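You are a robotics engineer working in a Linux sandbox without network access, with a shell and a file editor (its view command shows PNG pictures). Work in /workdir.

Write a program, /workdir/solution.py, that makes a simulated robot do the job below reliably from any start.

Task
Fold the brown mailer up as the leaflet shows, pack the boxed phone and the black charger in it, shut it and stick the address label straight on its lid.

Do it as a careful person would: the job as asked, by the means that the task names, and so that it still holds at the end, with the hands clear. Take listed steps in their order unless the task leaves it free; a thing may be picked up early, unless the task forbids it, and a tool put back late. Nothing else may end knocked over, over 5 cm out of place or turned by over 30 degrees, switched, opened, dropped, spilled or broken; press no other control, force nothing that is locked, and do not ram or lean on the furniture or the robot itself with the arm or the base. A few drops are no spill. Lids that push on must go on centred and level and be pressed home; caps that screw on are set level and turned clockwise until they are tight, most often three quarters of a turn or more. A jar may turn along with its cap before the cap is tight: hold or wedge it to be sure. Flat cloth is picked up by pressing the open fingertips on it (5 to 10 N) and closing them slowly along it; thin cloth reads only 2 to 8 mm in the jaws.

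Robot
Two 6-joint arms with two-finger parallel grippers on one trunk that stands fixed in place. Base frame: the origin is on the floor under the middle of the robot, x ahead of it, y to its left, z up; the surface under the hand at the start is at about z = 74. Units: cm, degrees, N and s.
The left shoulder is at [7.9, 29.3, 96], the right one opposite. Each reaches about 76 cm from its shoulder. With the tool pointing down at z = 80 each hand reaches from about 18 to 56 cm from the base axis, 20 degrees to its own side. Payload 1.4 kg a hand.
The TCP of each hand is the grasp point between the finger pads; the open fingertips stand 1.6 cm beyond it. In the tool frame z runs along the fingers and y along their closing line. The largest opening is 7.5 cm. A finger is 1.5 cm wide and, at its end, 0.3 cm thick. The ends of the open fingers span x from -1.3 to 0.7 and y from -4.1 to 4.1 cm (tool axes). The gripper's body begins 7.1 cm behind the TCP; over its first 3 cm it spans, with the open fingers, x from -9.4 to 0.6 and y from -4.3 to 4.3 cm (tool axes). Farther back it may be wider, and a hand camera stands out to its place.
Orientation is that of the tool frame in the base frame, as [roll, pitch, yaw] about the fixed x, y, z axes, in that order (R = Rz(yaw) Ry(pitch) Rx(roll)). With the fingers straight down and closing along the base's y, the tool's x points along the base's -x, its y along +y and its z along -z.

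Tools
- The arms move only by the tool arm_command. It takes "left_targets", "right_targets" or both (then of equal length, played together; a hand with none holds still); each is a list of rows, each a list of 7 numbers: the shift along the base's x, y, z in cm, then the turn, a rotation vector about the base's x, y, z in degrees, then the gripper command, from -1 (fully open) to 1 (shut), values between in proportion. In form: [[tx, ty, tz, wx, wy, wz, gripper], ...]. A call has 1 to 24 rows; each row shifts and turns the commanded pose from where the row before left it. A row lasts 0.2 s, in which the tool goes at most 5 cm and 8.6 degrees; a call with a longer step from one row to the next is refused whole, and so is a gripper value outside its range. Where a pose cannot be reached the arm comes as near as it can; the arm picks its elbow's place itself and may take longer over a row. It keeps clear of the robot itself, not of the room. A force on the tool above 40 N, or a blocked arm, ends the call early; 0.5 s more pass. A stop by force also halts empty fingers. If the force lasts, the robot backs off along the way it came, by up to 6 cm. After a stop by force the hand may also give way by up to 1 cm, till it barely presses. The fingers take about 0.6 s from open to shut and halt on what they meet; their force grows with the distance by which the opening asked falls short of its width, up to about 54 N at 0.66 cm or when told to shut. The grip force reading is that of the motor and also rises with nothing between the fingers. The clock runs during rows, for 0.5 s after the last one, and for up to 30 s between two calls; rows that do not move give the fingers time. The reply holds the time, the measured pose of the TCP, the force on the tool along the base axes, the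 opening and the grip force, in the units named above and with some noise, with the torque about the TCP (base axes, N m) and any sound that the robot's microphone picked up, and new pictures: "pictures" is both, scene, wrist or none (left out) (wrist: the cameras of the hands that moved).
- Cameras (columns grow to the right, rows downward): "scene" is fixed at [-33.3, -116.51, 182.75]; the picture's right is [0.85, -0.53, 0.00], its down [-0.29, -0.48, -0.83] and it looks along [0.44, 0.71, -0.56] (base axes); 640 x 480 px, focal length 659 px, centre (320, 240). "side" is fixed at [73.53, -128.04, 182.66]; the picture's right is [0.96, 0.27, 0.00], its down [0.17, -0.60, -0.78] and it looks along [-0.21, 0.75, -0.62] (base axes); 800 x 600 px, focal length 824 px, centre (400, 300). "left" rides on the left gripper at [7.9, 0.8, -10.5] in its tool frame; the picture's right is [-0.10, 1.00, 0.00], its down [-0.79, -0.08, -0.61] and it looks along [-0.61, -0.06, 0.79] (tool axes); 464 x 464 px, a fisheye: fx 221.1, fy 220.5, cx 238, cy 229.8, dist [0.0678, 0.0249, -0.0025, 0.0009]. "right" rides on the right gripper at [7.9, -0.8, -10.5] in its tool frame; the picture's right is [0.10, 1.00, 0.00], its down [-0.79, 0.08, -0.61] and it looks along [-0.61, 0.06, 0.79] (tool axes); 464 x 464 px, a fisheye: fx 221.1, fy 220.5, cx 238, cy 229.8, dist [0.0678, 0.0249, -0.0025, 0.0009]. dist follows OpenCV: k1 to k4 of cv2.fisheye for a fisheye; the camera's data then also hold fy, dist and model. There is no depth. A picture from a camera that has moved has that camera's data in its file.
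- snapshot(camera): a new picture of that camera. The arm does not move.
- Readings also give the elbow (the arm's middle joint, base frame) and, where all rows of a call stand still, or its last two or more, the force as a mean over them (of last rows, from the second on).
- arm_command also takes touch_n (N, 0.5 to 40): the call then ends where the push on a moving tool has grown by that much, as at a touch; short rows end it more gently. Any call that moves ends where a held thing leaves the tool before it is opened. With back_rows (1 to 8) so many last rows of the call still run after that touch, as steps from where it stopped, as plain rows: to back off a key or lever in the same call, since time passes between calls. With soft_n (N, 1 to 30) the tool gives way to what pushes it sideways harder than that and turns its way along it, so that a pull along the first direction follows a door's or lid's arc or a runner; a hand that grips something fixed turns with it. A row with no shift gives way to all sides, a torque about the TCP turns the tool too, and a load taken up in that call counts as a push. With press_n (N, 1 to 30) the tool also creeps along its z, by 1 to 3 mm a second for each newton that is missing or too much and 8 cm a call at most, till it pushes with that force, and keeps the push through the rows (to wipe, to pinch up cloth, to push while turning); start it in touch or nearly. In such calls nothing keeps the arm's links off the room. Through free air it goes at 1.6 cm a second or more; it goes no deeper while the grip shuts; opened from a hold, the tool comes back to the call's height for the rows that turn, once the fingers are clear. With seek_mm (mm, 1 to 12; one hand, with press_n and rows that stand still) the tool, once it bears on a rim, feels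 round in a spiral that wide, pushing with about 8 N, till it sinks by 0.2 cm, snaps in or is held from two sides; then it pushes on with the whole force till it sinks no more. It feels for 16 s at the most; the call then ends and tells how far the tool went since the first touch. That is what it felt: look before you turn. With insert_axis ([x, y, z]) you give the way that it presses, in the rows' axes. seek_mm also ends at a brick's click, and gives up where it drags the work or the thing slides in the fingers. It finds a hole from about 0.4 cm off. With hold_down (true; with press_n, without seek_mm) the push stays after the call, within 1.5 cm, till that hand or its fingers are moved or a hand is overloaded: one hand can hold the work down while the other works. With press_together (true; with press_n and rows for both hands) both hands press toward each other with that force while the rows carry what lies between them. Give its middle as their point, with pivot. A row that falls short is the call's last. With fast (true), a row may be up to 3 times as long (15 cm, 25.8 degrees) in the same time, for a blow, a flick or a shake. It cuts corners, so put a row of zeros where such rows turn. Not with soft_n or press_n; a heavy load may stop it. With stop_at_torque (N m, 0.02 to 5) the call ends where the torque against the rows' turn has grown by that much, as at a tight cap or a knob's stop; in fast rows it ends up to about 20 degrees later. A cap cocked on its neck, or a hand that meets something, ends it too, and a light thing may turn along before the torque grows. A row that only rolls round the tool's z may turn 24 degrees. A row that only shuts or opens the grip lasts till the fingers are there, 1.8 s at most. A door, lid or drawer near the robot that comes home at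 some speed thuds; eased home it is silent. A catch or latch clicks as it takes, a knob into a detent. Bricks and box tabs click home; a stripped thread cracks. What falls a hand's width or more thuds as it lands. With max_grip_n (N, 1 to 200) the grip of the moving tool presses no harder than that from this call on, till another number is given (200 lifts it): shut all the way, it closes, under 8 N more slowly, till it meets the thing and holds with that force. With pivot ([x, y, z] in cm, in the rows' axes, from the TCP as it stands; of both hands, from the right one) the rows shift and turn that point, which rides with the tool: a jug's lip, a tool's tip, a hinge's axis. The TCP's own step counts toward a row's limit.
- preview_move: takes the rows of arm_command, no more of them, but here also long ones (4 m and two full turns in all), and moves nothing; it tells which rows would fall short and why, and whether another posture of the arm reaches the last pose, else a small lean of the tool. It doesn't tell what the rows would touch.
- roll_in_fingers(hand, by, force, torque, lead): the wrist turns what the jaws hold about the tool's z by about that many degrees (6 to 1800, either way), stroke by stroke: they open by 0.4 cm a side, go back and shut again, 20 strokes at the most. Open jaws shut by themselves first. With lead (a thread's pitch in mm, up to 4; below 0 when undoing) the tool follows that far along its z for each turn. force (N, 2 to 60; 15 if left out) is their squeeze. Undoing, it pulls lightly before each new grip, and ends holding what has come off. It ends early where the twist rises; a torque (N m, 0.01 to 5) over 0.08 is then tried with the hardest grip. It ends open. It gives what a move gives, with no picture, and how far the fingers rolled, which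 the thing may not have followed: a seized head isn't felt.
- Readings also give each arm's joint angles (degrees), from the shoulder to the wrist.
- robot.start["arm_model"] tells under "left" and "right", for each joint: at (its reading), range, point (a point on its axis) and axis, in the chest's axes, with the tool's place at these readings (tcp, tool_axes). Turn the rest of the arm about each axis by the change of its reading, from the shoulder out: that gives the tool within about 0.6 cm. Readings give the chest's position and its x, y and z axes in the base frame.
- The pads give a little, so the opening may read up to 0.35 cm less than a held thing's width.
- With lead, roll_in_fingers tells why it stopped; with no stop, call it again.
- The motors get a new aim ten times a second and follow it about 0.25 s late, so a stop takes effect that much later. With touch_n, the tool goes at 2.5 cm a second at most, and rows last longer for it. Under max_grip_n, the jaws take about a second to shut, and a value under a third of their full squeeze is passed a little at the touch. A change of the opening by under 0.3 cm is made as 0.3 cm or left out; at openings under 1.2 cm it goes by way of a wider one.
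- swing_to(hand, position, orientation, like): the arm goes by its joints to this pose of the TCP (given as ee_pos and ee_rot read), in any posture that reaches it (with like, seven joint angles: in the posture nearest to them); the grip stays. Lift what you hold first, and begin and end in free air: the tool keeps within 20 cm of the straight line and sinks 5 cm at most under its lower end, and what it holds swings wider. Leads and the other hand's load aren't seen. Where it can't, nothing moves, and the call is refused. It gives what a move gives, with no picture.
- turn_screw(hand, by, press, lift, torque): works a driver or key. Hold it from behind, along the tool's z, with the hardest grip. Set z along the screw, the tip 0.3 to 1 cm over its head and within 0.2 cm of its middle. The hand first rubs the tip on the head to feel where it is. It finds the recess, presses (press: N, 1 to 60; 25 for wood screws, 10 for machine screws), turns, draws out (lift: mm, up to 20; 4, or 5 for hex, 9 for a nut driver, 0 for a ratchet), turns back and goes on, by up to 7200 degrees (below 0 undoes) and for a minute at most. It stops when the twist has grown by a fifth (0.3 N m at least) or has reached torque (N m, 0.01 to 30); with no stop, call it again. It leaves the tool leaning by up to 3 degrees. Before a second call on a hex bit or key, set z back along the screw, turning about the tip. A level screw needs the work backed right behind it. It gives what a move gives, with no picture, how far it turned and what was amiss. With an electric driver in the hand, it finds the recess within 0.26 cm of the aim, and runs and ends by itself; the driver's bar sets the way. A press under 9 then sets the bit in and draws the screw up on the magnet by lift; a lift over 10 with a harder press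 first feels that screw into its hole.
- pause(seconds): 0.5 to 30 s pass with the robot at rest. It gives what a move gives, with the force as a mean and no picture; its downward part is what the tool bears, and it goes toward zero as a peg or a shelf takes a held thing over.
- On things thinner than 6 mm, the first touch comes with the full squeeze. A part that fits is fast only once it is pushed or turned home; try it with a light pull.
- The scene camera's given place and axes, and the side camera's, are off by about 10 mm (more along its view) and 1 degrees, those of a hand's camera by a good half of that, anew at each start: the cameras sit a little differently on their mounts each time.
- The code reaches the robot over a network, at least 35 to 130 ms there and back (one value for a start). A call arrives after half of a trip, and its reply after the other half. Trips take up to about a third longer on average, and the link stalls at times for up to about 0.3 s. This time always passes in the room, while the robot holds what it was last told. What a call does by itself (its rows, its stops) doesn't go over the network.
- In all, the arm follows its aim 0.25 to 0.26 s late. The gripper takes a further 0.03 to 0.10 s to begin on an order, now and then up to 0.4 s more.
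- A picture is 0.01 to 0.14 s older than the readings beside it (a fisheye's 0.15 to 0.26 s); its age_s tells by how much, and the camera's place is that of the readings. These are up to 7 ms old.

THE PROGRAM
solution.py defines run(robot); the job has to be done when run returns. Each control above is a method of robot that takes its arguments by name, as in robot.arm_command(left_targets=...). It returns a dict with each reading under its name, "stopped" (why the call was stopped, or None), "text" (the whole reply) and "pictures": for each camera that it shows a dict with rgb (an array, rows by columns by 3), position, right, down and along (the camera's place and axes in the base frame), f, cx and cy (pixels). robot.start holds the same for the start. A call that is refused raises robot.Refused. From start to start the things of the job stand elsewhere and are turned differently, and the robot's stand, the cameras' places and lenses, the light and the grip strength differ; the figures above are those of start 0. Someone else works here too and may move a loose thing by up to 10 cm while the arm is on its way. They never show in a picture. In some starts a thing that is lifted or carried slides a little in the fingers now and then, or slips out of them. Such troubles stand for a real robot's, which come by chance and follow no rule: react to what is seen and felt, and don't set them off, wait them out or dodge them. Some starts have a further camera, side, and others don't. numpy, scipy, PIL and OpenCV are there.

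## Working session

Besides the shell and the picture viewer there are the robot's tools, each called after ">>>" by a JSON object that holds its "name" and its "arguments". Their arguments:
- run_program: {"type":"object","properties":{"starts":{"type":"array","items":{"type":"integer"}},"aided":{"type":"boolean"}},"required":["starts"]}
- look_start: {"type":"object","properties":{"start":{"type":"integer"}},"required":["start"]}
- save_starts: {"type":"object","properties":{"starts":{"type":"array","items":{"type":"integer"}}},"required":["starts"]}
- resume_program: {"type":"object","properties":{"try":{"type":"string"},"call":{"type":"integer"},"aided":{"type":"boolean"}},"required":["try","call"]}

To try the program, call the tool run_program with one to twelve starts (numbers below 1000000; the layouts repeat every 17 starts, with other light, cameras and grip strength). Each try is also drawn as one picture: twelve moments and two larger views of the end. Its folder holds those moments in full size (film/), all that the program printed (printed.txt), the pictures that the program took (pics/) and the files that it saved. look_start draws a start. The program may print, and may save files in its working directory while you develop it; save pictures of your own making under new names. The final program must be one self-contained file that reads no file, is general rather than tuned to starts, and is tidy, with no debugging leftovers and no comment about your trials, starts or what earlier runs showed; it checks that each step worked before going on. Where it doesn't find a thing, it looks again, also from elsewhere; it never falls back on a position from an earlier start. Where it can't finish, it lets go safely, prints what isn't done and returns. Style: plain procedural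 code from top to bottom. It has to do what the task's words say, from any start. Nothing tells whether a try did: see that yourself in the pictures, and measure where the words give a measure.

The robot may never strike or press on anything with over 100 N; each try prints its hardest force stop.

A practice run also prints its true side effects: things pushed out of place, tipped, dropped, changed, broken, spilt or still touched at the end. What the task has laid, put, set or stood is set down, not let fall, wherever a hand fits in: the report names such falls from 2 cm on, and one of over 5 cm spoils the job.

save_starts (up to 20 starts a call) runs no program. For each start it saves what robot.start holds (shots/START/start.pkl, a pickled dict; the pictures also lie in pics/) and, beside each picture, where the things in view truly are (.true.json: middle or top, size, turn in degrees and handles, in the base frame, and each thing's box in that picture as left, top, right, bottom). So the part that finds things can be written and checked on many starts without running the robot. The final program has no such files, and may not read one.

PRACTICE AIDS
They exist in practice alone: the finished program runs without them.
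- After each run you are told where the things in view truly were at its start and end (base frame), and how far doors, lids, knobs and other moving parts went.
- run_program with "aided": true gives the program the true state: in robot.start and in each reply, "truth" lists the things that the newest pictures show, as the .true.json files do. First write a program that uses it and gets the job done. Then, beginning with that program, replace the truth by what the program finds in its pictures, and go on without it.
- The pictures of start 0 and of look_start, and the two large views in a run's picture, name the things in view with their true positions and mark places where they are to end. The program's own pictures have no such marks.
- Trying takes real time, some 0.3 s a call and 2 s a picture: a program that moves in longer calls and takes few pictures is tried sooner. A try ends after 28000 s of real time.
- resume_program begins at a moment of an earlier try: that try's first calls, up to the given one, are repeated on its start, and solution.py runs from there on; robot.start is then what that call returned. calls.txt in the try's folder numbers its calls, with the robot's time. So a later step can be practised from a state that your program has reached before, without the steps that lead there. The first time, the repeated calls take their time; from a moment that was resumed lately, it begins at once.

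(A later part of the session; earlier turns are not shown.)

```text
truly, at the end (base frame, cm): brown mailer middle [42.7, 2.0, 74.1], turned -130.0 degrees; boxed phone middle [43.4, 1.9, 75.1], turned 50.0 degrees; black charger middle [42.4, 1.4, 77.0], turned -130.0 degrees; address label middle [42.2, 1.2, 80.6], turned -129.0 degrees; brown mailer right wall top middle [36.6, -5.4, 80.7], turned to 81.9 degrees (shut 90.0, open 0.0); brown mailer right lid wing middle [37.3, -4.7, 78.0], turned to 93.0 degrees (shut 90.0, open 0.0); brown mailer right outer wall middle [36.4, -5.6, 77.4], turned to 89.6 degrees (shut 90.0, open 0.0); brown mailer right inner wall middle [36.8, -5.1, 77.5], turned to 97.4 degrees (shut 90.0, open 0.0); brown mailer left wall top middle [48.7, 9.3, 80.7], turned to 80.7 degrees (shut 90.0, open 0.0); brown mailer front wall middle [38.5, 5.4, 77.4], turned to 89.3 degrees (shut 90.0, open 0.0); brown mailer tuck flap middle [38.7, 5.2, 77.3], turned to 88.2 degrees (shut 90.0, open 0.0); brown mailer lid middle [42.7, 1.9, 80.4], turned to 91.4 degrees (shut 90.0, open 0.0); brown mailer left lid wing middle [48.3, 8.5, 78.0], turned to 92.2 degrees (shut 90.0, open 0.0); brown mailer left inner wall middle [48.5, 9.0, 77.6], turned to 98.6 degrees (shut 90.0, open 0.0); brown mailer left outer wall middle [48.9, 9.6, 77.4], turned to 89.6 degrees (shut 90.0, open 0.0); brown mailer back wall middle [46.8, -1.4, 77.4], turned to 91.1 degrees (shut 90.0, open 0.0)
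truly, parts that move: brown mailer right wall top turns from 90 (shut) to 0 (open) degrees: 0 at the start, 0 to 97.8 on the way, 81.9 at the end; brown mailer right inner wall turns from 90 (shut) to 0 (open) degrees: 0 at the start, 0 to 105.8 on the way, 97.4 at the end; brown mailer right outer wall turns from 90 (shut) to 0 (open) degrees: -0 at the start, -0.6 to 90.4 on the way, 89.6 at the end; brown mailer right front ear turns from 90 (shut) to 0 (open) degrees: -0 at the start, -75.8 to 172.1 on the way, 89.5 at the end; brown mailer right back ear turns from 90 (shut) to 0 (open) degrees: 0 at the start, -0.1 to 172 on the way, 89.5 at the end; brown mailer left outer wall turns from 90 (shut) to 0 (open) degrees: -0 at the start, -0.6 to 90.4 on the way, 89.6 at the end; brown mailer left back ear turns from 90 (shut) to 0 (open) degrees: 0 at the start, 0 to 172 on the way, 89.5 at the end; brown mailer left wall top turns from 90 (shut) to 0 (open) degrees: 0 at the start, 0 to 98.7 on the way, 80.7 at the end
end press the label on straight M(42.7,2.0,-40,t0) lid=None L[42.2, 1.2, 80.6] rel[ 0.1 -0.9] yaw1 t3 z[80.4, 80.8] fd[41.1, 39.7, 77.7]

start 142: the program ran to its end; ended at 758 s after 456 calls; force stops 0; side effects: none; picture: runs/133_start142/film.png
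truly, at the start (base frame, cm): brown mailer middle [24.9, -1.6, 74.1], turned -82.0 degrees; boxed phone middle [51.1, -33.2, 74.8], turned -70.0 degrees; brown mailer inside top [25.3, -1.6, 74.3], turned -82.0 degrees; black charger middle [33.5, -37.3, 75.0], turned -143.0 degrees; address label middle [44.1, 31.4, 81.5], turned -76.0 degrees; brown mailer back wall middle [33.5, -0.4, 74.1], turned to -0.0 degrees (shut 90.0, open 0.0); brown mailer left outer wall middle [23.0, 11.3, 74.1], turned to -0.0 degrees (shut 90.0, open 0.0); brown mailer left back ear middle [31.6, 11.4, 74.1], turned to 0.0 degrees (shut 90.0, open 0.0); brown mailer left wall top middle [22.5, 14.9, 74.1], turned to 0.0 degrees (shut 90.0, open 0.0); brown mailer left front ear middle [14.8, 8.9, 74.1], turned to -0.0 degrees (shut 90.0, open 0.0); brown mailer front wall middle [16.4, -2.8, 74.1], turned to -0.0 degrees (shut 90.0, open 0.0); brown mailer left inner wall middle [22.0, 18.4, 74.1], turned to 0.0 degrees (shut 90.0, open 0.0); brown mailer left lid wing middle [40.3, 11.8, 74.1], turned to 0.0 degrees (shut 90.0, open 0.0); brown mailer lid middle [41.9, 0.8, 74.1], turned to -0.0 degrees (shut 90.0, open 0.0); brown mailer right inner wall middle [27.8, -21.6, 74.1], turned to 0.0 degrees (shut 90.0, open 0.0); brown mailer right wall top middle [27.3, -18.1, 74.1], turned to 0.0 degrees (shut 90.0, open 0.0)
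truly, at the end (base frame, cm): brown mailer middle [45.1, 2.0, 74.1], turned -129.0 degrees; boxed phone middle [46.0, 2.0, 75.1], turned 51.0 degrees; black charger middle [44.7, 1.3, 77.0], turned -129.0 degrees; address label middle [43.8, 1.2, 80.6], turned -130.0 degrees; brown mailer right wall top middle [39.1, -5.4, 80.7], turned to 82.1 degrees (shut 90.0, open 0.0); brown mailer right back ear middle [41.4, -7.3, 77.2], turned to 89.5 degrees (shut 90.0, open 0.0); brown mailer right lid wing middle [39.8, -4.8, 78.0], turned to 92.4 degrees (shut 90.0, open 0.0); brown mailer right outer wall middle [38.9, -5.7, 77.4], turned to 89.6 degrees (shut 90.0, open 0.0); brown mailer right inner wall middle [39.3, -5.1, 77.5], turned to 97.2 degrees (shut 90.0, open 0.0); brown mailer right front ear middle [36.7, -3.5, 77.3], turned to 89.5 degrees (shut 90.0, open 0.0); brown mailer left wall top middle [51.1, 9.3, 80.7], turned to 81.5 degrees (shut 90.0, open 0.0); brown mailer left front ear middle [48.8, 11.3, 77.3], turned to 89.6 degrees (shut 90.0, open 0.0); brown mailer front wall middle [40.9, 5.4, 77.4], turned to 89.3 degrees (shut 90.0, open 0.0); brown mailer tuck flap middle [41.1, 5.2, 77.3], turned to 88.2 degrees (shut 90.0, open 0.0); brown mailer lid middle [45.1, 1.9, 80.4], turned to 91.4 degrees (shut 90.0, open 0.0); brown mailer left inner wall middle [50.9, 9.0, 77.6], turned to 97.8 degrees (shut 90.0, open 0.0)
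truly, parts that move: brown mailer back wall turns from 90 (shut) to 0 (open) degrees: -0 at the start, -0.4 to 91.2 on the way, 91.1 at the end; brown mailer left outer wall turns from 90 (shut) to 0 (open) degrees: -0 at the start, -0.1 to 90.4 on the way, 89.6 at the end; brown mailer left back ear turns from 90 (shut) to 0 (open) degrees: 0 at the start, 0 to 172 on the way, 89.5 at the end; brown mailer left wall top turns from 90 (shut) to 0 (open) degrees: 0 at the start, 0 to 99 on the way, 81.5 at the end; brown mailer left front ear turns from 90 (shut) to 0 (open) degrees: -0 at the start, -76.1 to 172.1 on the way, 89.6 at the end; brown mailer front wall turns from 90 (shut) to 0 (open) degrees: -0 at the start, -0 to 160.6 on the way, 89.3 at the end; brown mailer left inner wall turns from 90 (shut) to 0 (open) degrees: 0 at the start, 0 to 105 on the way, 97.8 at the end; brown mailer left lid wing turns from 90 (shut) to 0 (open) degrees: 0 at the start, 0 to 172 on the way, 92.5 at the end
end press the label on straight M(45.1,2.0,-39,t0) lid=None L[43.8, 1.2, 80.6] rel[-0.5 -1.4] yaw-1 t3 z[80.3, 80.8] fd[47.8, 32.4, 77.7]

start 145: the program ran to its end; ended at 812 s after 461 calls; force stops 0; side effects: none; picture: runs/133_start145/film.png
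truly, at the start (base frame, cm): brown mailer middle [25.6, 4.2, 74.1], turned -85.0 degrees; boxed phone middle [53.4, -25.4, 74.8], turned 119.0 degrees; brown mailer inside top [26.0, 4.2, 74.3], turned -85.0 degrees; black charger middle [33.8, -31.7, 75.0], turned 63.0 degrees; address label middle [48.0, 37.7, 81.5], turned -119.0 degrees; brown mailer left back ear middle [33.1, 16.7, 74.1], turned to 0.0 degrees (shut 90.0, open 0.0); brown mailer back wall middle [34.2, 4.9, 74.1], turned to -0.0 degrees (shut 90.0, open 0.0); brown mailer right inner wall middle [27.2, -16.0, 74.1], turned to 0.0 degrees (shut 90.0, open 0.0); brown mailer left outer wall middle [24.5, 17.2, 74.1], turned to -0.0 degrees (shut 90.0, open 0.0); brown mailer right wall top middle [27.0, -12.4, 74.1], turned to 0.0 degrees (shut 90.0, open 0.0); brown mailer left wall top middle [24.3, 20.8, 74.1], turned to 0.0 degrees (shut 90.0, open 0.0); brown mailer left lid wing middle [41.8, 16.6, 74.1], turned to 0.0 degrees (shut 90.0, open 0.0); brown mailer right back ear middle [35.0, -7.0, 74.1], turned to 0.0 degrees (shut 90.0, open 0.0); brown mailer right outer wall middle [26.7, -8.9, 74.1], turned to -0.0 degrees (shut 90.0, open 0.0); brown mailer lid middle [42.7, 5.6, 74.1], turned to -0.0 degrees (shut 90.0, open 0.0); brown mailer left inner wall middle [24.0, 24.3, 74.1], turned to 0.0 degrees (shut 90.0, open 0.0)
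truly, at the end (base frame, cm): brown mailer middle [44.5, 2.8, 74.1], turned -143.0 degrees; boxed phone middle [45.1, 2.3, 75.1], turned -142.0 degrees; black charger middle [45.5, 3.2, 77.0], turned 35.0 degrees; address label middle [43.5, 2.0, 80.7], turned -145.0 degrees; brown mailer right wall top middle [37.0, -2.9, 80.7], turned to 81.6 degrees (shut 90.0, open 0.0); brown mailer right back ear middle [38.8, -5.3, 77.2], turned to 89.5 degrees (shut 90.0, open 0.0); brown mailer right lid wing middle [37.8, -2.5, 78.0], turned to 93.4 degrees (shut 90.0, open 0.0); brown mailer right outer wall middle [36.7, -3.1, 77.4], turned to 89.6 degrees (shut 90.0, open 0.0); brown mailer right inner wall middle [37.3, -2.7, 77.6], turned to 97.7 degrees (shut 90.0, open 0.0); brown mailer front wall middle [41.2, 7.2, 77.4], turned to 89.4 degrees (shut 90.0, open 0.0); brown mailer tuck flap middle [41.4, 6.9, 77.3], turned to 88.1 degrees (shut 90.0, open 0.0); brown mailer left wall top middle [52.1, 8.6, 80.7], turned to 81.1 degrees (shut 90.0, open 0.0); brown mailer lid middle [44.5, 2.8, 80.4], turned to 91.5 degrees (shut 90.0, open 0.0); brown mailer back wall middle [47.8, -1.4, 77.4], turned to 91.0 degrees (shut 90.0, open 0.0); brown mailer left lid wing middle [51.4, 7.9, 78.0], turned to 92.6 degrees (shut 90.0, open 0.0); brown mailer left inner wall middle [51.8, 8.4, 77.6], turned to 98.2 degrees (shut 90.0, open 0.0)
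truly, parts that move: brown mailer left back ear turns from 90 (shut) to 0 (open) degrees: 0 at the start, 0 to 172 on the way, 89.5 at the end; brown mailer back wall turns from 90 (shut) to 0 (open) degrees: -0 at the start, -0.4 to 91.2 on the way, 91 at the end; brown mailer right inner wall turns from 90 (shut) to 0 (open) degrees: 0 at the start, 0 to 108 on the way, 97.7 at the end; brown mailer left outer wall turns from 90 (shut) to 0 (open) degrees: -0 at the start, -0.2 to 90.4 on the way, 89.6 at the end; brown mailer right wall top turns from 90 (shut) to 0 (open) degrees: 0 at the start, 0 to 99.3 on the way, 81.6 at the end; brown mailer left wall top turns from 90 (shut) to 0 (open) degrees: 0 at the start, 0 to 99.1 on the way, 81.1 at the end; brown mailer left lid wing turns from 90 (shut) to 0 (open) degrees: 0 at the start, 0 to 172 on the way, 92.6 at the end; brown mailer right back ear turns from 90 (shut) to 0 (open) degrees: 0 at the start, -0.1 to 172 on the way, 89.5 at the end
end press the label on straight M(44.5,2.8,-53,t0) lid=None L[43.5, 2.0, 80.7] rel[ 0.  -1.3] yaw-2 t3 z[80.4, 81.0] fd[51.3, 35.9, 77.7]

start 146: the program ran to its end; ended at 854 s after 498 calls; force stops 0; side effects: none; picture: runs/133_start146/film.png
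truly, at the start (base frame, cm): brown mailer middle [28.7, -14.6, 74.1], turned -85.0 degrees; boxed phone middle [58.6, -31.7, 74.8], turned -114.0 degrees; brown mailer inside top [29.1, -14.6, 74.3], turned -85.0 degrees; black charger middle [46.9, -36.6, 75.0], turned 20.0 degrees; address label middle [31.9, 34.0, 81.5], turned -59.0 degrees; brown mailer left wall top middle [27.4, 2.0, 74.1], turned to 0.0 degrees (shut 90.0, open 0.0); brown mailer left outer wall middle [27.7, -1.5, 74.1], turned to -0.0 degrees (shut 90.0, open 0.0); brown mailer left inner wall middle [27.1, 5.6, 74.1], turned to 0.0 degrees (shut 90.0, open 0.0); brown mailer right inner wall middle [30.4, -34.7, 74.1], turned to 0.0 degrees (shut 90.0, open 0.0); brown mailer left back ear middle [36.3, -2.1, 74.1], turned to 0.0 degrees (shut 90.0, open 0.0); brown mailer right wall top middle [30.1, -31.2, 74.1], turned to 0.0 degrees (shut 90.0, open 0.0); brown mailer left front ear middle [19.3, -3.4, 74.1], turned to -0.0 degrees (shut 90.0, open 0.0); brown mailer right outer wall middle [29.8, -27.7, 74.1], turned to -0.0 degrees (shut 90.0, open 0.0); brown mailer right back ear middle [38.2, -25.8, 74.1], turned to 0.0 degrees (shut 90.0, open 0.0); brown mailer left lid wing middle [44.9, -2.2, 74.1], turned to 0.0 degrees (shut 90.0, open 0.0); brown mailer right front ear middle [21.2, -27.1, 74.1], turned to -0.0 degrees (shut 90.0, open 0.0)
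truly, at the end (base frame, cm): brown mailer middle [45.2, 1.4, 74.1], turned -129.0 degrees; boxed phone middle [46.0, 1.4, 75.1], turned -129.0 degrees; black charger middle [45.9, 1.9, 77.0], turned 49.0 degrees; address label middle [44.6, 0.7, 80.6], turned -129.0 degrees; brown mailer right wall top middle [39.1, -5.9, 80.7], turned to 81.5 degrees (shut 90.0, open 0.0); brown mailer right back ear middle [41.4, -7.8, 77.2], turned to 89.5 degrees (shut 90.0, open 0.0); brown mailer right lid wing middle [39.8, -5.3, 78.0], turned to 93.0 degrees (shut 90.0, open 0.0); brown mailer right outer wall middle [38.9, -6.2, 77.4], turned to 89.6 degrees (shut 90.0, open 0.0); brown mailer right inner wall middle [39.4, -5.6, 77.6], turned to 97.8 degrees (shut 90.0, open 0.0); brown mailer right front ear middle [36.8, -4.0, 77.3], turned to 89.5 degrees (shut 90.0, open 0.0); brown mailer left wall top middle [51.2, 8.8, 80.7], turned to 80.1 degrees (shut 90.0, open 0.0); brown mailer left front ear middle [48.9, 10.7, 77.3], turned to 89.5 degrees (shut 90.0, open 0.0); brown mailer front wall middle [41.0, 4.9, 77.4], turned to 89.2 degrees (shut 90.0, open 0.0); brown mailer tuck flap middle [41.2, 4.7, 77.3], turned to 88.2 degrees (shut 90.0, open 0.0); brown mailer lid middle [45.2, 1.4, 80.4], turned to 91.4 degrees (shut 90.0, open 0.0); brown mailer left lid wing middle [50.7, 8.0, 78.0], turned to 92.6 degrees (shut 90.0, open 0.0)
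truly, parts that move: brown mailer left wall top turns from 90 (shut) to 0 (open) degrees: 0 at the start, 0 to 99 on the way, 80.1 at the end; brown mailer left outer wall turns from 90 (shut) to 0 (open) degrees: -0 at the start, -0 to 90.4 on the way, 89.7 at the end; brown mailer left inner wall turns from 90 (shut) to 0 (open) degrees: 0 at the start, 0 to 110.3 on the way, 99.2 at the end; brown mailer right inner wall turns from 90 (shut) to 0 (open) degrees: 0 at the start, 0 to 110.9 on the way, 97.8 at the end; brown mailer left back ear turns from 90 (shut) to 0 (open) degrees: 0 at the start, 0 to 172 on the way, 89.5 at the end; brown mailer right wall top turns from 90 (shut) to 0 (open) degrees: 0 at the start, 0 to 98.3 on the way, 81.5 at the end; brown mailer left front ear turns from 90 (shut) to 0 (open) degrees: -0 at the start, -38.9 to 172.1 on the way, 89.5 at the end; brown mailer right outer wall turns from 90 (shut) to 0 (open) degrees: -0 at the start, -0.4 to 90.4 on the way, 89.6 at the end
end press the label on straight M(45.2,1.4,-39,t0) lid=None L[44.6, 0.7, 80.6] rel[-0.  -0.9] yaw0 t3 z[80.4, 80.8] fd[35.1, 35.9, 77.7]

start 148: the program ran to its end; ended at 171 s after 148 calls; force stops 0; side effects: none; picture: runs/133_start148/film.png
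truly, at the start (base frame, cm): brown mailer middle [25.9, 6.7, 74.1], turned -105.0 degrees; boxed phone middle [37.3, -20.5, 74.8], turned 160.0 degrees; brown mailer inside top [26.3, 6.6, 74.3], turned -105.0 degrees; black charger middle [22.3, -23.7, 75.0], turned 88.0 degrees; address label middle [40.1, 47.1, 81.5], turned -98.0 degrees; brown mailer right outer wall middle [22.6, -6.0, 74.1], turned to -0.0 degrees (shut 90.0, open 0.0); brown mailer right wall top middle [21.6, -9.4, 74.1], turned to 0.0 degrees (shut 90.0, open 0.0); brown mailer right back ear middle [31.1, -7.0, 74.1], turned to 0.0 degrees (shut 90.0, open 0.0); brown mailer right inner wall middle [20.7, -12.8, 74.1], turned to 0.0 degrees (shut 90.0, open 0.0); brown mailer left outer wall middle [29.3, 19.4, 74.1], turned to -0.0 degrees (shut 90.0, open 0.0); brown mailer left wall top middle [30.2, 22.8, 74.1], turned to 0.0 degrees (shut 90.0, open 0.0); brown mailer left back ear middle [37.2, 16.0, 74.1], turned to 0.0 degrees (shut 90.0, open 0.0); brown mailer left front ear middle [20.7, 20.4, 74.1], turned to -0.0 degrees (shut 90.0, open 0.0); brown mailer left inner wall middle [31.1, 26.2, 74.1], turned to 0.0 degrees (shut 90.0, open 0.0); brown mailer right front ear middle [14.6, -2.6, 74.1], turned to -0.0 degrees (shut 90.0, open 0.0); brown mailer right lid wing middle [39.6, -8.4, 74.1], turned to 0.0 degrees (shut 90.0, open 0.0)
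truly, at the end (base frame, cm): brown mailer middle [25.9, 6.7, 74.1], turned -105.0 degrees; boxed phone middle [37.3, -20.5, 74.8], turned 160.0 degrees; brown mailer inside top [26.3, 6.6, 74.3], turned -105.0 degrees; black charger middle [30.9, -27.6, 75.0], turned 89.0 degrees; address label middle [40.1, 47.1, 81.5], turned -98.0 degrees; brown mailer right inner wall middle [20.7, -12.8, 74.1], turned to 0.0 degrees (shut 90.0, open 0.0); key mat middle [36.9, -54.5, 78.7], turned -90.0 degrees; inner frame middle [39.8, -54.5, 78.1], turned -90.0 degrees; front cover middle [39.8, -54.5, 78.2], turned -90.0 degrees; phone body middle [39.8, -54.5, 77.4], turned -90.0 degrees; brown mailer right wall top middle [21.6, -9.4, 74.1], turned to 0.0 degrees (shut 90.0, open 0.0); new display middle [42.8, -54.5, 77.9], turned -90.0 degrees; brown mailer right back ear middle [31.1, -7.0, 74.1], turned to 0.0 degrees (shut 90.0, open 0.0); brown mailer right lid wing middle [39.6, -8.4, 74.1], turned to 0.0 degrees (shut 90.0, open 0.0); brown mailer right outer wall middle [22.6, -6.0, 74.1], turned to -0.0 degrees (shut 90.0, open 0.0); brown mailer left inner wall middle [31.1, 26.2, 74.1], turned to 0.0 degrees (shut 90.0, open 0.0)
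truly, parts that move: brown mailer right outer wall turns from 90 (shut) to 0 (open) degrees: -0 at the start, -0 to -0 on the way, -0 at the end; brown mailer right wall top turns from 90 (shut) to 0 (open) degrees: 0 at the start, 0 to 0 on the way, 0 at the end; brown mailer right back ear turns from 90 (shut) to 0 (open) degrees: 0 at the start, 0 to 0 on the way, 0 at the end; brown mailer right inner wall turns from 90 (shut) to 0 (open) degrees: 0 at the start, 0 to 0 on the way, 0 at the end; brown mailer left outer wall turns from 90 (shut) to 0 (open) degrees: -0 at the start, -0 to -0 on the way, -0 at the end; brown mailer left wall top turns from 90 (shut) to 0 (open) degrees: 0 at the start, 0 to 0 on the way, 0 at the end; brown mailer left back ear turns from 90 (shut) to 0 (open) degrees: 0 at the start, 0 to 0 on the way, 0 at the end; brown mailer left front ear turns from 90 (shut) to 0 (open) degrees: -0 at the start, -0 to -0 on the way, -0 at the end
Trouble trying to make room: the charger is not in the fingers
Trouble trying to make room: the charger was not found
Trouble trying to make room: the charger was not found
Trouble trying to back off: the left hand did not get to its place
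Trouble trying to make room: the charger was not found
Trouble trying to make room: the charger was not found
Trouble trying to back off: the left hand did not get to its place
Trouble trying to make room: the charger was not found
Trouble trying to make room: the charger was not found
Trouble trying to back off: the left hand did not get to its place
Trouble trying to make room: the charger was not found
TROUBLE make room failed four times
end make room M(25.9,6.7,-15,t0)

start 150: the program ran to its end; ended at 796 s after 488 calls; force stops 0; side effects: none; picture: runs/133_start150/film.png
truly, at the start (base frame, cm): brown mailer middle [43.2, 16.4, 74.1], turned -66.0 degrees; boxed phone middle [59.5, -8.5, 74.8], turned -133.0 degrees; brown mailer inside top [43.6, 16.6, 74.3], turned -66.0 degrees; black charger middle [43.8, -17.0, 75.0], turned -5.0 degrees; address label middle [36.5, 49.3, 81.5], turned -97.0 degrees; brown mailer right front ear middle [40.3, 2.1, 74.1], turned to -0.0 degrees (shut 90.0, open 0.0); brown mailer left front ear middle [30.6, 23.7, 74.1], turned to -0.0 degrees (shut 90.0, open 0.0); brown mailer left wall top middle [36.4, 31.6, 74.1], turned to 0.0 degrees (shut 90.0, open 0.0); brown mailer left outer wall middle [37.8, 28.3, 74.1], turned to -0.0 degrees (shut 90.0, open 0.0); brown mailer left inner wall middle [34.9, 34.8, 74.1], turned to 0.0 degrees (shut 90.0, open 0.0); brown mailer front wall middle [35.4, 12.9, 74.1], turned to 0.0 degrees (shut 90.0, open 0.0); brown mailer right outer wall middle [48.6, 4.5, 74.1], turned to -0.0 degrees (shut 90.0, open 0.0); brown mailer right wall top middle [50.1, 1.2, 74.1], turned to 0.0 degrees (shut 90.0, open 0.0); brown mailer right inner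 wall middle [51.5, -2.0, 74.1], turned to 0.0 degrees (shut 90.0, open 0.0); brown mailer left back ear middle [46.1, 30.7, 74.1], turned to 0.0 degrees (shut 90.0, open 0.0); label feeder middle [40.1, 48.8, 77.7], turned -97.0 degrees
truly, at the end (base frame, cm): brown mailer middle [44.3, 2.6, 74.1], turned -129.0 degrees; boxed phone middle [45.1, 2.8, 75.1], turned -129.0 degrees; black charger middle [44.9, 3.0, 77.0], turned 50.0 degrees; address label middle [43.7, 1.8, 80.6], turned -129.0 degrees; brown mailer right wall top middle [38.4, -4.8, 80.7], turned to 82.1 degrees (shut 90.0, open 0.0); brown mailer right lid wing middle [39.1, -4.1, 78.0], turned to 93.2 degrees (shut 90.0, open 0.0); brown mailer right outer wall middle [38.2, -5.1, 77.4], turned to 89.6 degrees (shut 90.0, open 0.0); brown mailer right inner wall middle [38.6, -4.5, 77.5], turned to 97.2 degrees (shut 90.0, open 0.0); brown mailer left wall top middle [50.3, 10.0, 80.7], turned to 80.8 degrees (shut 90.0, open 0.0); brown mailer left front ear middle [47.9, 11.9, 77.3], turned to 89.5 degrees (shut 90.0, open 0.0); brown mailer front wall middle [40.1, 6.0, 77.4], turned to 89.3 degrees (shut 90.0, open 0.0); brown mailer tuck flap middle [40.3, 5.8, 77.3], turned to 88.2 degrees (shut 90.0, open 0.0); brown mailer lid middle [44.3, 2.6, 80.4], turned to 91.4 degrees (shut 90.0, open 0.0); brown mailer left lid wing middle [49.8, 9.2, 78.0], turned to 92.6 degrees (shut 90.0, open 0.0); brown mailer left inner wall middle [50.0, 9.7, 77.6], turned to 98.5 degrees (shut 90.0, open 0.0); brown mailer left outer wall middle [50.5, 10.3, 77.4], turned to 89.6 degrees (shut 90.0, open 0.0)
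truly, parts that move: brown mailer right front ear turns from 90 (shut) to 0 (open) degrees: -0 at the start, -75.6 to 172.1 on the way, 89.5 at the end; brown mailer left front ear turns from 90 (shut) to 0 (open) degrees: -0 at the start, -75.6 to 172.1 on the way, 89.5 at the end; brown mailer left wall top turns from 90 (shut) to 0 (open) degrees: 0 at the start, 0 to 98.8 on the way, 80.8 at the end; brown mailer left outer wall turns from 90 (shut) to 0 (open) degrees: -0 at the start, -0.5 to 90.4 on the way, 89.6 at the end; brown mailer left inner wall turns from 90 (shut) to 0 (open) degrees: 0 at the start, 0 to 107.6 on the way, 98.5 at the end; brown mailer front wall turns from 90 (shut) to 0 (open) degrees: 0 at the start, 0 to 160.5 on the way, 89.3 at the end; brown mailer right outer wall turns from 90 (shut) to 0 (open) degrees: -0 at the start, -1 to 90.4 on the way, 89.6 at the end; brown mailer right wall top turns from 90 (shut) to 0 (open) degrees: 0 at the start, -0.1 to 99 on the way, 82.1 at the end
end press the label on straight M(44.3,2.6,-39,t0) lid=None L[43.7, 1.8, 80.6] rel[ 0. -1.] yaw0 t3 z[80.4, 80.8] fd[40.1, 48.8, 77.7]

start 152: the program ran to its end; ended at 801 s after 491 calls; force stops 0; side effects: none; picture: runs/133_start152/film.png
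truly, at the start (base frame, cm): brown mailer middle [44.3, 3.3, 74.1], turned -122.0 degrees; boxed phone middle [48.5, -34.2, 74.8], turned 123.0 degrees; brown mailer inside top [44.7, 3.1, 74.3], turned -122.0 degrees; black charger middle [35.8, -31.0, 75.0], turned 94.0 degrees; address label middle [36.1, 35.8, 81.5], turned -96.0 degrees; brown mailer front wall middle [37.0, 8.0, 74.1], turned to 0.0 degrees (shut 90.0, open 0.0); brown mailer right front ear middle [30.8, -2.1, 74.1], turned to -0.0 degrees (shut 90.0, open 0.0); brown mailer right inner wall middle [33.5, -13.7, 74.1], turned to 0.0 degrees (shut 90.0, open 0.0); brown mailer right wall top middle [35.4, -10.8, 74.1], turned to 0.0 degrees (shut 90.0, open 0.0); brown mailer left front ear middle [43.5, 17.9, 74.1], turned to -0.0 degrees (shut 90.0, open 0.0); brown mailer right outer wall middle [37.3, -7.7, 74.1], turned to -0.0 degrees (shut 90.0, open 0.0); brown mailer right back ear middle [45.2, -11.3, 74.1], turned to 0.0 degrees (shut 90.0, open 0.0); brown mailer left outer wall middle [51.3, 14.4, 74.1], turned to -0.0 degrees (shut 90.0, open 0.0); brown mailer left wall top middle [53.3, 17.4, 74.1], turned to 0.0 degrees (shut 90.0, open 0.0); brown mailer back wall middle [51.6, -1.3, 74.1], turned to -0.0 degrees (shut 90.0, open 0.0); label feeder middle [39.8, 35.5, 77.7], turned -96.0 degrees
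truly, at the end (base frame, cm): brown mailer middle [43.1, 3.7, 74.1], turned -114.0 degrees; boxed phone middle [43.7, 3.9, 75.1], turned -114.0 degrees; brown mailer inside top [43.4, 3.5, 74.3], turned -114.0 degrees; black charger middle [43.6, 4.7, 77.0], turned 64.0 degrees; address label middle [42.9, 2.9, 80.7], turned -117.0 degrees; brown mailer right wall top middle [39.2, -5.0, 80.7], turned to 81.9 degrees (shut 90.0, open 0.0); brown mailer right lid wing middle [39.7, -4.2, 78.0], turned to 92.3 degrees (shut 90.0, open 0.0); brown mailer right outer wall middle [39.1, -5.3, 77.4], turned to 89.6 degrees (shut 90.0, open 0.0); brown mailer left wall top middle [46.9, 12.4, 80.7], turned to 80.9 degrees (shut 90.0, open 0.0); brown mailer right inner wall middle [39.4, -4.7, 77.5], turned to 97.4 degrees (shut 90.0, open 0.0); brown mailer right back ear middle [41.9, -6.2, 77.2], turned to 89.5 degrees (shut 90.0, open 0.0); brown mailer right front ear middle [36.4, -3.8, 77.3], turned to 89.5 degrees (shut 90.0, open 0.0); brown mailer left front ear middle [44.1, 13.6, 77.3], turned to 89.5 degrees (shut 90.0, open 0.0); brown mailer left lid wing middle [46.7, 11.5, 78.0], turned to 92.8 degrees (shut 90.0, open 0.0); brown mailer left outer wall middle [47.1, 12.7, 77.4], turned to 89.6 degrees (shut 90.0, open 0.0); brown mailer left inner wall middle [46.8, 12.0, 77.6], turned to 98.3 degrees (shut 90.0, open 0.0)
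truly, parts that move: brown mailer front wall turns from 90 (shut) to 0 (open) degrees: 0 at the start, 0 to 160.8 on the way, 89.3 at the end; brown mailer right front ear turns from 90 (shut) to 0 (open) degrees: -0 at the start, -76.5 to 172.1 on the way, 89.5 at the end; brown mailer right inner wall turns from 90 (shut) to 0 (open) degrees: 0 at the start, 0 to 107.2 on the way, 97.4 at the end; brown mailer right wall top turns from 90 (shut) to 0 (open) degrees: 0 at the start, 0 to 99.2 on the way, 81.9 at the end; brown mailer left front ear turns from 90 (shut) to 0 (open) degrees: -0 at the start, -76.5 to 172.1 on the way, 89.5 at the end; brown mailer right outer wall turns from 90 (shut) to 0 (open) degrees: -0 at the start, -0.8 to 90.4 on the way, 89.6 at the end; brown mailer right back ear turns from 90 (shut) to 0 (open) degrees: 0 at the start, 0 to 172 on the way, 89.5 at the end; brown mailer left outer wall turns from 90 (shut) to 0 (open) degrees: -0 at the start, -0.1 to 90.4 on the way, 89.6 at the end
Trouble trying to take the label: the label was not found
end press the label on straight M(43.1,3.7,-24,t0) lid=None L[42.9, 2.9, 80.7] rel[ 0.1 -0.8] yaw-3 t2 z[80.4, 81.0] fd[39.8, 35.5, 77.7]
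```

```bash
cd /workdir; for d in runs/133_*; do echo "-- $d: $(grep -c '^==' $d/log.txt) steps; repeats:"; grep -E 'rouble|STOP|SHORT' $d/log.txt | sed 's/  */ /g' | cut -c1-200 | head -12; done
```

```text
-- runs/133_start136: 23 steps; repeats:
Trouble trying to lay the label on the lid: the label was lost from sight
Trouble trying to lay the label on the lid: the label is not in the fingers
-- runs/133_start137: 23 steps; repeats:
#439 tuck_flap:139>follow:108 R[-1.9 -0.1 8.7] w4.14 g2 F[-1 -1 1] STOP stopped in row 2 (right hand): the held thing left the tool; the commanded pose is now the 
-- runs/133_start138: 23 steps; repeats:
#396 tuck_flap:139>follow:108 R[-1.7 -0.3 9.1] w4.03 g1 F[-1 0 1] STOP stopped in row 3 (right hand): the held thing left the tool; the commanded pose is now the 
-- runs/133_start139: 23 steps; repeats:
#384 tuck_flap:139>follow:108 R[-1.4 -0.3 11. ] w4.25 g2 F[-1 0 1] STOP stopped in row 2 (right hand): the held thing left the tool; the commanded pose is now the 
#387 tuck_flap:139>follow:108 R[-1.9 -0.3 9. ] w4.12 g3 F[ 0 -2 1] STOP stopped in row 2 (right hand): the held thing left the tool; the commanded pose is now the 
-- runs/133_start140: 23 steps; repeats:
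#91 fold_back_ear:22>press:64 R[8. 6. 0.4] w0.00 g29 F[-1 -2 14] SHORT row 12 (row 12: the arm would meet the robot's body; short by 0.5 cm and 1.0 degrees) 
#92 fold_back_ear:22>press:64 R[8. 6. 0.4] w0.00 g28 F[-1 -2 13] SHORT row 1 (row 1: the arm would meet the robot's body; short by 0.5 cm and 1.0 degrees) 
-- runs/133_start141: 23 steps; repeats:
#395 tuck_flap:139>follow:108 R[-1.2 -0.3 10.8] w4.23 g1 F[0 0 2] STOP stopped in row 3 (right hand): the held thing left the tool; the commanded pose is now the 
#397 tuck_flap:139>follow:108 R[-1.9 -0.3 9.2] w4.00 g2 F[-1 0 1] STOP stopped in row 3 (right hand): the held thing left the tool; the commanded pose is now the 
-- runs/133_start142: 23 steps; repeats:
#366 tuck_flap:139>follow:108 R[-1.1 -0.3 10.8] w4.22 g1 F[-2 0 2] STOP stopped in row 3 (right hand): the held thing left the tool; the commanded pose is now the 
#368 tuck_flap:139>follow:108 R[-1.9 -0.2 9. ] w4.10 g2 F[0 0 1] STOP stopped in row 2 (right hand): the held thing left the tool; the commanded pose is now the 
-- runs/133_start145: 23 steps; repeats:
#368 tuck_flap:139>follow:108 R[-1. -0.3 11.2] w4.12 g0 F[-1 0 2] STOP stopped in row 2 (right hand): the held thing left the tool; the commanded pose is now the 
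-- runs/133_start146: 23 steps; repeats:
#315 pack:17>pick:128 R[19.3 30.2 12.4] w7.47 g0 F[-2 1 1] SHORT row 9 (row 9: joint 4 at its end (1 is at the shoulder); short by 1.0 cm and 6.0 degrees) 
#316 pack:17>pick:128 R[18.9 30.2 10.9] w7.47 g0 F[2 0 0] SHORT row 1 (row 1: joint 4 at its end (1 is at the shoulder); short by 0.8 cm and 5.0 degrees) 
#317 pack:17>pick:128 R[19.3 30.2 12.1] w7.47 g0 F[-2 -1 1] SHORT row 1 (row 1: joint 4 at its end (1 is at the shoulder); short by 0.6 cm and 3.0 degrees) 
#405 tuck_flap:139>follow:108 R[-0.9 -0.4 11.1] w4.37 g2 F[-2 -2 2] STOP stopped in row 2 (right hand): the held thing left the tool; the commanded pose is now the 
#408 tuck_flap:139>follow:108 R[-1.7 -0.5 9.2] w4.00 g1 F[0 0 1] STOP stopped in row 2 (right hand): the held thing left the tool; the commanded pose is now the 
-- runs/133_start148: 2 steps; repeats:
Trouble trying to make room: the charger is not in the fingers
Trouble trying to make room: the charger was not found
Trouble trying to make room: the charger was not found
#86 back_off:55>let_go:55 L[ 1.7 25.2 32.3] w0.00 g40 F[-3 1 -5] SHORT row 2 (row 2: joint 4 at its end (1 is at the shoulder); short by 2.3 cm and 0.0 degrees) 
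#87 back_off:55>let_go:55 L[ 1.8 25.1 32.4] w0.00 g39 F[-1 0 -3] SHORT row 1 (row 1: joint 4 at its end (1 is at the shoulder); short by 4.9 cm and 0.0 degrees) 
Trouble trying to back off: the left hand did not get to its place
Trouble trying to make room: the charger was not found
Trouble trying to make room: the charger was not found
#110 back_off:55>let_go:55 L[ 1.8 25. 32.5] w0.00 g39 F[ 0 -1 0] SHORT row 1 (row 1: joint 4 at its end (1 is at the shoulder); short by 2.8 cm and 0.0 degrees) 
#111 back_off:55>let_go:55 L[ 1.8 25. 32.5] w0.00 g39 F[-1 0 -2] SHORT row 1 (row 1: joint 4 at its end (1 is at the shoulder); short by 5.0 cm and 0.0 degrees) 
#112 back_off:55>let_go:55 L[ 1.8 25. 32.6] w0.00 g39 F[1 0 0] SHORT row 1 (row 1: joint 4 at its end (1 is at the shoulder); short by 4.9 cm and 0.0 degrees) 
Trouble trying to back off: the left hand did not get to its place
-- runs/133_start150: 23 steps; repeats:
#99 look:64>rise:43 L[ 7.5 9.2 13.4] w5.00 g0 F[-1 -2 -1] R[ 8. 6.1 12.5] w0.00 g39 F[-3 -4 0] SHORT row 9 (row 9: the arm is stretched; short by 1.6 cm and 0.0 degrees) 
#400 tuck_flap:139>follow:108 R[-1.5 -0.4 9.4] w4.03 g1 F[-1 0 1] STOP stopped in row 3 (right hand): the held thing left the tool; the commanded pose is now the 
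-- runs/133_start152: 23 steps; repeats:
#372 tuck_flap:139>follow:108 R[-1.2 -0.3 10.8] w4.23 g1 F[-1 0 1] STOP stopped in row 3 (right hand): the held thing left the tool; the commanded pose is now the 
#374 tuck_flap:139>follow:108 R[-2.1 -0.2 8.8] w4.10 g3 F[-1 0 2] STOP stopped in row 2 (right hand): the held thing left the tool; the commanded pose is now the 
Trouble trying to take the label: the label was not found
#441 back_off:55>let_go:55 R[ 2.6 0.8 22.1] w0.00 g43 F[-2 -2 -2] SHORT row 3 (row 3: joint 4 at its end (1 is at the shoulder); short by 2.1 cm and 0.0 degrees) 
```

```bash
cd /workdir; for s in 136 137 152 142; do echo "--- $s"; awk '/^== 20/{p=1} p' runs/133_start$s/log.txt | grep -E 'LOOK|==|rouble' | sed 's/  */ /g; s/\[ /[/g; s/fd\[.*//' | cut -c1-220; done
```

```text
--- 136
== 20 take the label @419
 LOOK find label 0.91 [35.1 44.9] -8 | T [35.1, 44.9, 81.5] -98.0 0
 LOOK find label 0.84 [34.8 44.7] -8 | T [35.1, 44.9, 81.5] -98.0 0
 LOOK label 0.57 [-1.46 -0.61 3.76] [-4.9 35.6 -0. ] | T M(43.7,2.6,-38,t0) lid=None L[42.9, 2.5, 84.5] rel[-0.6 -0.6] yaw3 t55 z[80.7, 88.3] 
== 21 lay the label on the lid @437
 LOOK label none | T M(43.7,2.6,-38,t0) lid=None L[43.4, 1.7, 85.9] rel[0.3 -0.9] yaw7 t47 z[82.3, 89.4] 
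Trouble trying to lay the label on the lid: the label was lost from sight
 LOOK label none | T M(43.7,2.6,-38,t0) lid=None L[38.3, 30.4, 90.6] rel[-21.4 18.6] yaw-52 t90 z[85.9, 95.3] 
 LOOK label none | T M(43.6,2.4,-38,t0) lid=None L[42.3, 3.7, 84.9] rel[-1.8 0.2] yaw0 t104 z[80.5, 89.4] 
Trouble trying to lay the label on the lid: the label is not in the fingers
 LOOK label none | T M(43.6,2.4,-38,t0) lid=None L[38.9, 30.7, 90.6] rel[-21.1 19.4] yaw-52 t90 z[86.0, 95.2] 
 LOOK label 0.57 [-1.14 -0.25 3.91] [-5.1 33.3 3.8] | T M(43.6,2.4,-38,t0) lid=None L[43.4, 2.6, 84.4] rel[-0.3 0. ] yaw5 t53 z[80.7, 88.1] 
 LOOK label 0.45 [-0.5 0.13 3.67] [-3.7 19.9 3. ] | T M(43.6,2.4,-38,t0) lid=None L[43.7, 1.7, 85.5] rel[0.5 -0.5] yaw5 t47 z[82.0, 89.0] 
 LOOK label 0.59 [0.22 -1.02 2.78] [-2.3 21.8 1.3] | T M(43.6,2.4,-38,t0) lid=None L[43.4, 0.9, 83.9] rel[0.8 -1.3] yaw3 t39 z[80.8, 87.0] 
 LOOK label 0.73 [0.46 -1.13 2.67] [-0.3 23.2 1.4] | T M(43.6,2.4,-38,t0) lid=None L[43.4, 0.9, 83.6] rel[0.8 -1.3] yaw2 t35 z[80.8, 86.5] 
 LOOK label 0.78 [0.21 -1.45 2.59] [-1.1 22. 1.2] | T M(43.6,2.4,-38,t0) lid=None L[43.1, 0.9, 83.4] rel[0.5 -1.5] yaw0 t32 z[80.8, 86.0] 
 LOOK label 0.78 [0.13 -1.18 2.54] [-1.1 20.5 0.2] | T M(43.6,2.4,-38,t0) lid=None L[43.2, 1.2, 83.2] rel[0.4 -1.2] yaw-1 t30 z[80.8, 85.7] 
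 LOOK label 0.93 [0.71 -1.21 0.32] [0.7 -0.7 -5. ] | T M(43.6,2.4,-38,t0) lid=None L[43.4, 1.0, 80.6] rel[0.7 -1.2] yaw-6 t3 z[80.4, 80.9] 
== 22 press the label on straight @484
 LOOK label 0.94 [0.72 -1.21 0.2 ] [-0.2 0.1 -5.1] | T M(43.6,2.4,-38,t0) lid=None L[43.4, 1.0, 80.6] rel[0.7 -1.2] yaw-6 t3 z[80.4, 80.9] 
 LOOK 43.5,2.3,-38 z-0.0 m0.68 1s bk=90 flap=84 fw=91 lbe=90 lfe=90 ll=98 lr=82 lw=90 lw=91 lid=92 rbe=90 rfe=90 rl=98 rr=82 rw=90 rw=93 | T M(43.6,2.4,-38,t0) lid=None L[43.4, 1.0, 80.6] rel[0.7 -1.2] yaw-6 t3 z[80.4, 8
--- 137
== 20 take the label @475
 LOOK find label 0.89 [56.1 32.2] 40 | T [57.8, 30.5, 81.5] -52.0 0
 LOOK find label 0.87 [55.8 31.7] 40 | T [57.8, 30.5, 81.5] -52.0 0
 LOOK label 0.6 [-0.77 -0.85 3.69] [-5.6 33.7 2.3] | T M(44.8,1.7,-41,t0) lid=None L[44.0, 1.4, 84.4] rel[-0.4 -0.8] yaw5 t49 z[80.7, 88.1] 
== 21 lay the label on the lid @493
 LOOK label 0.63 [0.4 -0.78 3.86] [-3.2 34.5 1.1] | T M(44.8,1.7,-41,t0) lid=None L[44.6, 0.5, 85.0] rel[0.6 -1. ] yaw4 t44 z[81.7, 88.4] 
 LOOK label 0.77 [0.35 -1.11 3.3 ] [0.5 37.4 1.4] | T M(44.8,1.7,-41,t0) lid=None L[44.3, 0.6, 84.1] rel[0.3 -1.2] yaw2 t44 z[80.7, 87.5] 
 LOOK label 0.82 [0.04 -1.35 3. ] [-1.1 34.8 1.6] | T M(44.8,1.7,-41,t0) lid=None L[43.9, 0.7, 83.7] rel[-0. -1.3] yaw2 t39 z[80.7, 86.7] 
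 LOOK label 0.84 [-0.05 -1.24 2.89] [-0.6 33.4 0.2] | T M(44.8,1.7,-41,t0) lid=None L[43.9, 0.8, 83.7] rel[-0.1 -1.3] yaw0 t37 z[80.7, 86.6] 
 LOOK label 0.94 [0.08 -1.39 0.32] [0.9 -1.1 -3.6] | T M(44.8,1.7,-41,t0) lid=None L[44.0, 0.6, 80.6] rel[0.1 -1.4] yaw-4 t3 z[80.4, 80.8] 
== 22 press the label on straight @512
 LOOK label 0.94 [0.17 -1.44 0.25] [1.1 0.1 -4.2] | T M(44.7,1.8,-41,t0) lid=None L[43.9, 0.7, 80.6] rel[0.1 -1.4] yaw-4 t3 z[80.4, 80.8] 
 LOOK 43.7,2.7,-39 z0.0 m0.62 0s bk=89 flap=84 fw=92 lbe=90 lfe=90 ll=98 lr=82 lw=90 lw=91 lid=92 rbe=90 rfe=90 rl=98 rr=82 rw=90 rw=92 | T M(44.7,1.8,-41,t0) lid=None L[43.9, 0.7, 80.6] rel[0.1 -1.4] yaw-4 t3 z[80.4, 80
--- 152
== 20 take the label @410
 LOOK find label 0.89 [37.7 35.1] -8 | T [36.1, 35.8, 81.5] -96.0 0
 LOOK find label 0.81 [37.7 35.2] -8 | T [36.1, 35.8, 81.5] -96.0 0
 LOOK label none | T M(43.1,3.7,-24,t0) lid=None L[42.3, 3.7, 84.9] rel[-0.7 -0.3] yaw4 t61 z[80.7, 89.2] 
 LOOK find label 0.13 [62.2 -34.6] -29 | T [35.4, 35.9, 91.1] -178.0 95
 LOOK find label 0.22 [69.2 -28.2] 15 | T [35.2, 41.1, 91.2] -178.0 96
 LOOK find label 0.18 [80.6 -20.5] -4 | T [35.8, 23.9, 91.0] -179.0 89
 LOOK find label 0.22 [70.8 -28. ] 18 | T [45.6, 36.5, 91.7] -178.0 90
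 LOOK find label 0.18 [68.4 -28.4] 19 | T [32.0, 40.9, 91.0] -178.0 90
Trouble trying to take the label: the label was not found
 LOOK label 0.56 [-1.65 -0.11 4.37] [-3.9 32.1 2.9] | T M(43.1,3.7,-24,t0) lid=None L[42.6, 3.8, 84.8] rel[-0.5 -0.1] yaw4 t55 z[80.7, 88.9] 
== 21 lay the label on the lid @447
 LOOK label 0.54 [-0.01 -0.52 4.43] [-2.4 17. 1.4] | T M(43.1,3.7,-24,t0) lid=None L[43.8, 2.6, 85.3] rel[1.1 -0.7] yaw5 t43 z[81.8, 88.9] 
 LOOK label 0.68 [0.57 -0.78 2.67] [0.9 14.4 4.5] | T M(43.1,3.7,-24,t0) lid=None L[44.0, 2.4, 83.5] rel[1.4 -0.8] yaw4 t34 z[80.5, 86.5] 
 LOOK label 0.82 [0.51 -1.38 2.41] [1.8 14. 3. ] | T M(43.1,3.7,-24,t0) lid=None L[43.4, 2.1, 83.2] rel[0.9 -1.3] yaw1 t29 z[80.7, 85.6] 
 LOOK label 0.83 [0.42 -1.18 2.21] [0.4 12.5 0.6] | T M(43.1,3.7,-24,t0) lid=None L[43.4, 2.5, 82.8] rel[0.8 -1. ] yaw-2 t24 z[80.8, 84.8] 
 LOOK label 0.83 [0.19 -0.98 1.9 ] [0.3 9.3 0.2] | T M(43.1,3.7,-24,t0) lid=None L[43.2, 2.8, 82.6] rel[0.5 -0.8] yaw-2 t21 z[80.8, 84.4] 
 LOOK label 0.83 [0.2 -0.97 1.61] [-0. 6.6 -0.1] | T M(43.1,3.7,-24,t0) lid=None L[43.2, 2.8, 82.4] rel[0.5 -0.8] yaw-2 t18 z[80.8, 84.0] 
 LOOK label 0.84 [0.08 -0.93 1.37] [-0.2 4.2 -0.5] | T M(43.1,3.7,-24,t0) lid=None L[43.1, 2.9, 82.2] rel[0.3 -0.7] yaw-2 t15 z[80.8, 83.7] 
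 LOOK label 0.95 [0.15 -0.81 0.34] [0.5 0. -2.3] | T M(43.1,3.7,-24,t0) lid=None L[42.9, 2.9, 80.7] rel[0.1 -0.8] yaw-3 t2 z[80.4, 81.0] 
== 22 press the label on straight @472
 LOOK label 0.94 [0.08 -0.83 0.42] [0.6 -1.5 -2.2] | T M(43.1,3.7,-24,t0) lid=None L[42.9, 2.9, 80.7] rel[0.1 -0.8] yaw-3 t2 z[80.4, 81.0] 
 LOOK 43.6,2.6,-25 z0.1 m0.66 1s bk=89 flap=86 fw=91 lbe=90 lfe=90 ll=98 lr=82 lw=90 lw=92 lid=92 rbe=90 rfe=90 rl=98 rr=82 rw=90 rw=92 | T M(43.1,3.7,-24,t0) lid=None L[42.9, 2.9, 80.7] rel[0.1 -0.8] yaw-3 t2 z[80.4, 81
--- 142
== 20 take the label @404
 LOOK find label 0.91 [43.2 31.7] 13 | T [44.1, 31.4, 81.5] -76.0 0
 LOOK find label 0.86 [42.9 31.5] 14 | T [44.1, 31.4, 81.5] -76.0 0
 LOOK label 0.64 [1.01 -0.5 4.57] [-0.2 -2.8 1.2] | T M(45.1,2.0,-39,t0) lid=None L[45.2, 0.8, 86.7] rel[0.8 -0.9] yaw1 t11 z[85.4, 88.0] 
== 21 lay the label on the lid @422
 LOOK label 0.67 [0.49 -0.64 2.03] [1.3 -4.4 0.8] | T M(45.1,2.0,-39,t0) lid=None L[44.8, 0.9, 84.4] rel[0.5 -1. ] yaw0 t11 z[83.2, 85.7] 
 LOOK label 0.7 [-0.05 -0.7 0.72] [3.2 -7.5 0.3] | T M(45.1,2.0,-39,t0) lid=None L[44.4, 1.1, 83.1] rel[0. -1.1] yaw0 t11 z[81.8, 84.4] 
 LOOK label 0.96 [-0.57 -1.44 0.18] [-0. -0.2 -0.2] | T M(45.1,2.0,-39,t0) lid=None L[43.8, 1.3, 80.6] rel[-0.6 -1.4] yaw-1 t3 z[80.3, 80.8] 
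== 22 press the label on straight @437
 LOOK label 0.96 [-0.55 -1.45 0.22] [0. 0.1 -0.3] | T M(45.1,2.0,-39,t0) lid=None L[43.8, 1.2, 80.6] rel[-0.5 -1.4] yaw-1 t3 z[80.3, 80.8] 
 LOOK 44.0,1.9,-39 z0.0 m0.68 1s bk=90 flap=85 fw=91 lbe=90 lfe=90 ll=98 lr=82 lw=90 lw=95 lid=91 rbe=90 rfe=90 rl=98 rr=82 rw=90 rw=92 | T M(45.1,2.0,-39,t0) lid=None L[43.8, 1.2, 80.6] rel[-0.5 -1.4] yaw-1 t3 z[80.3, 8
```

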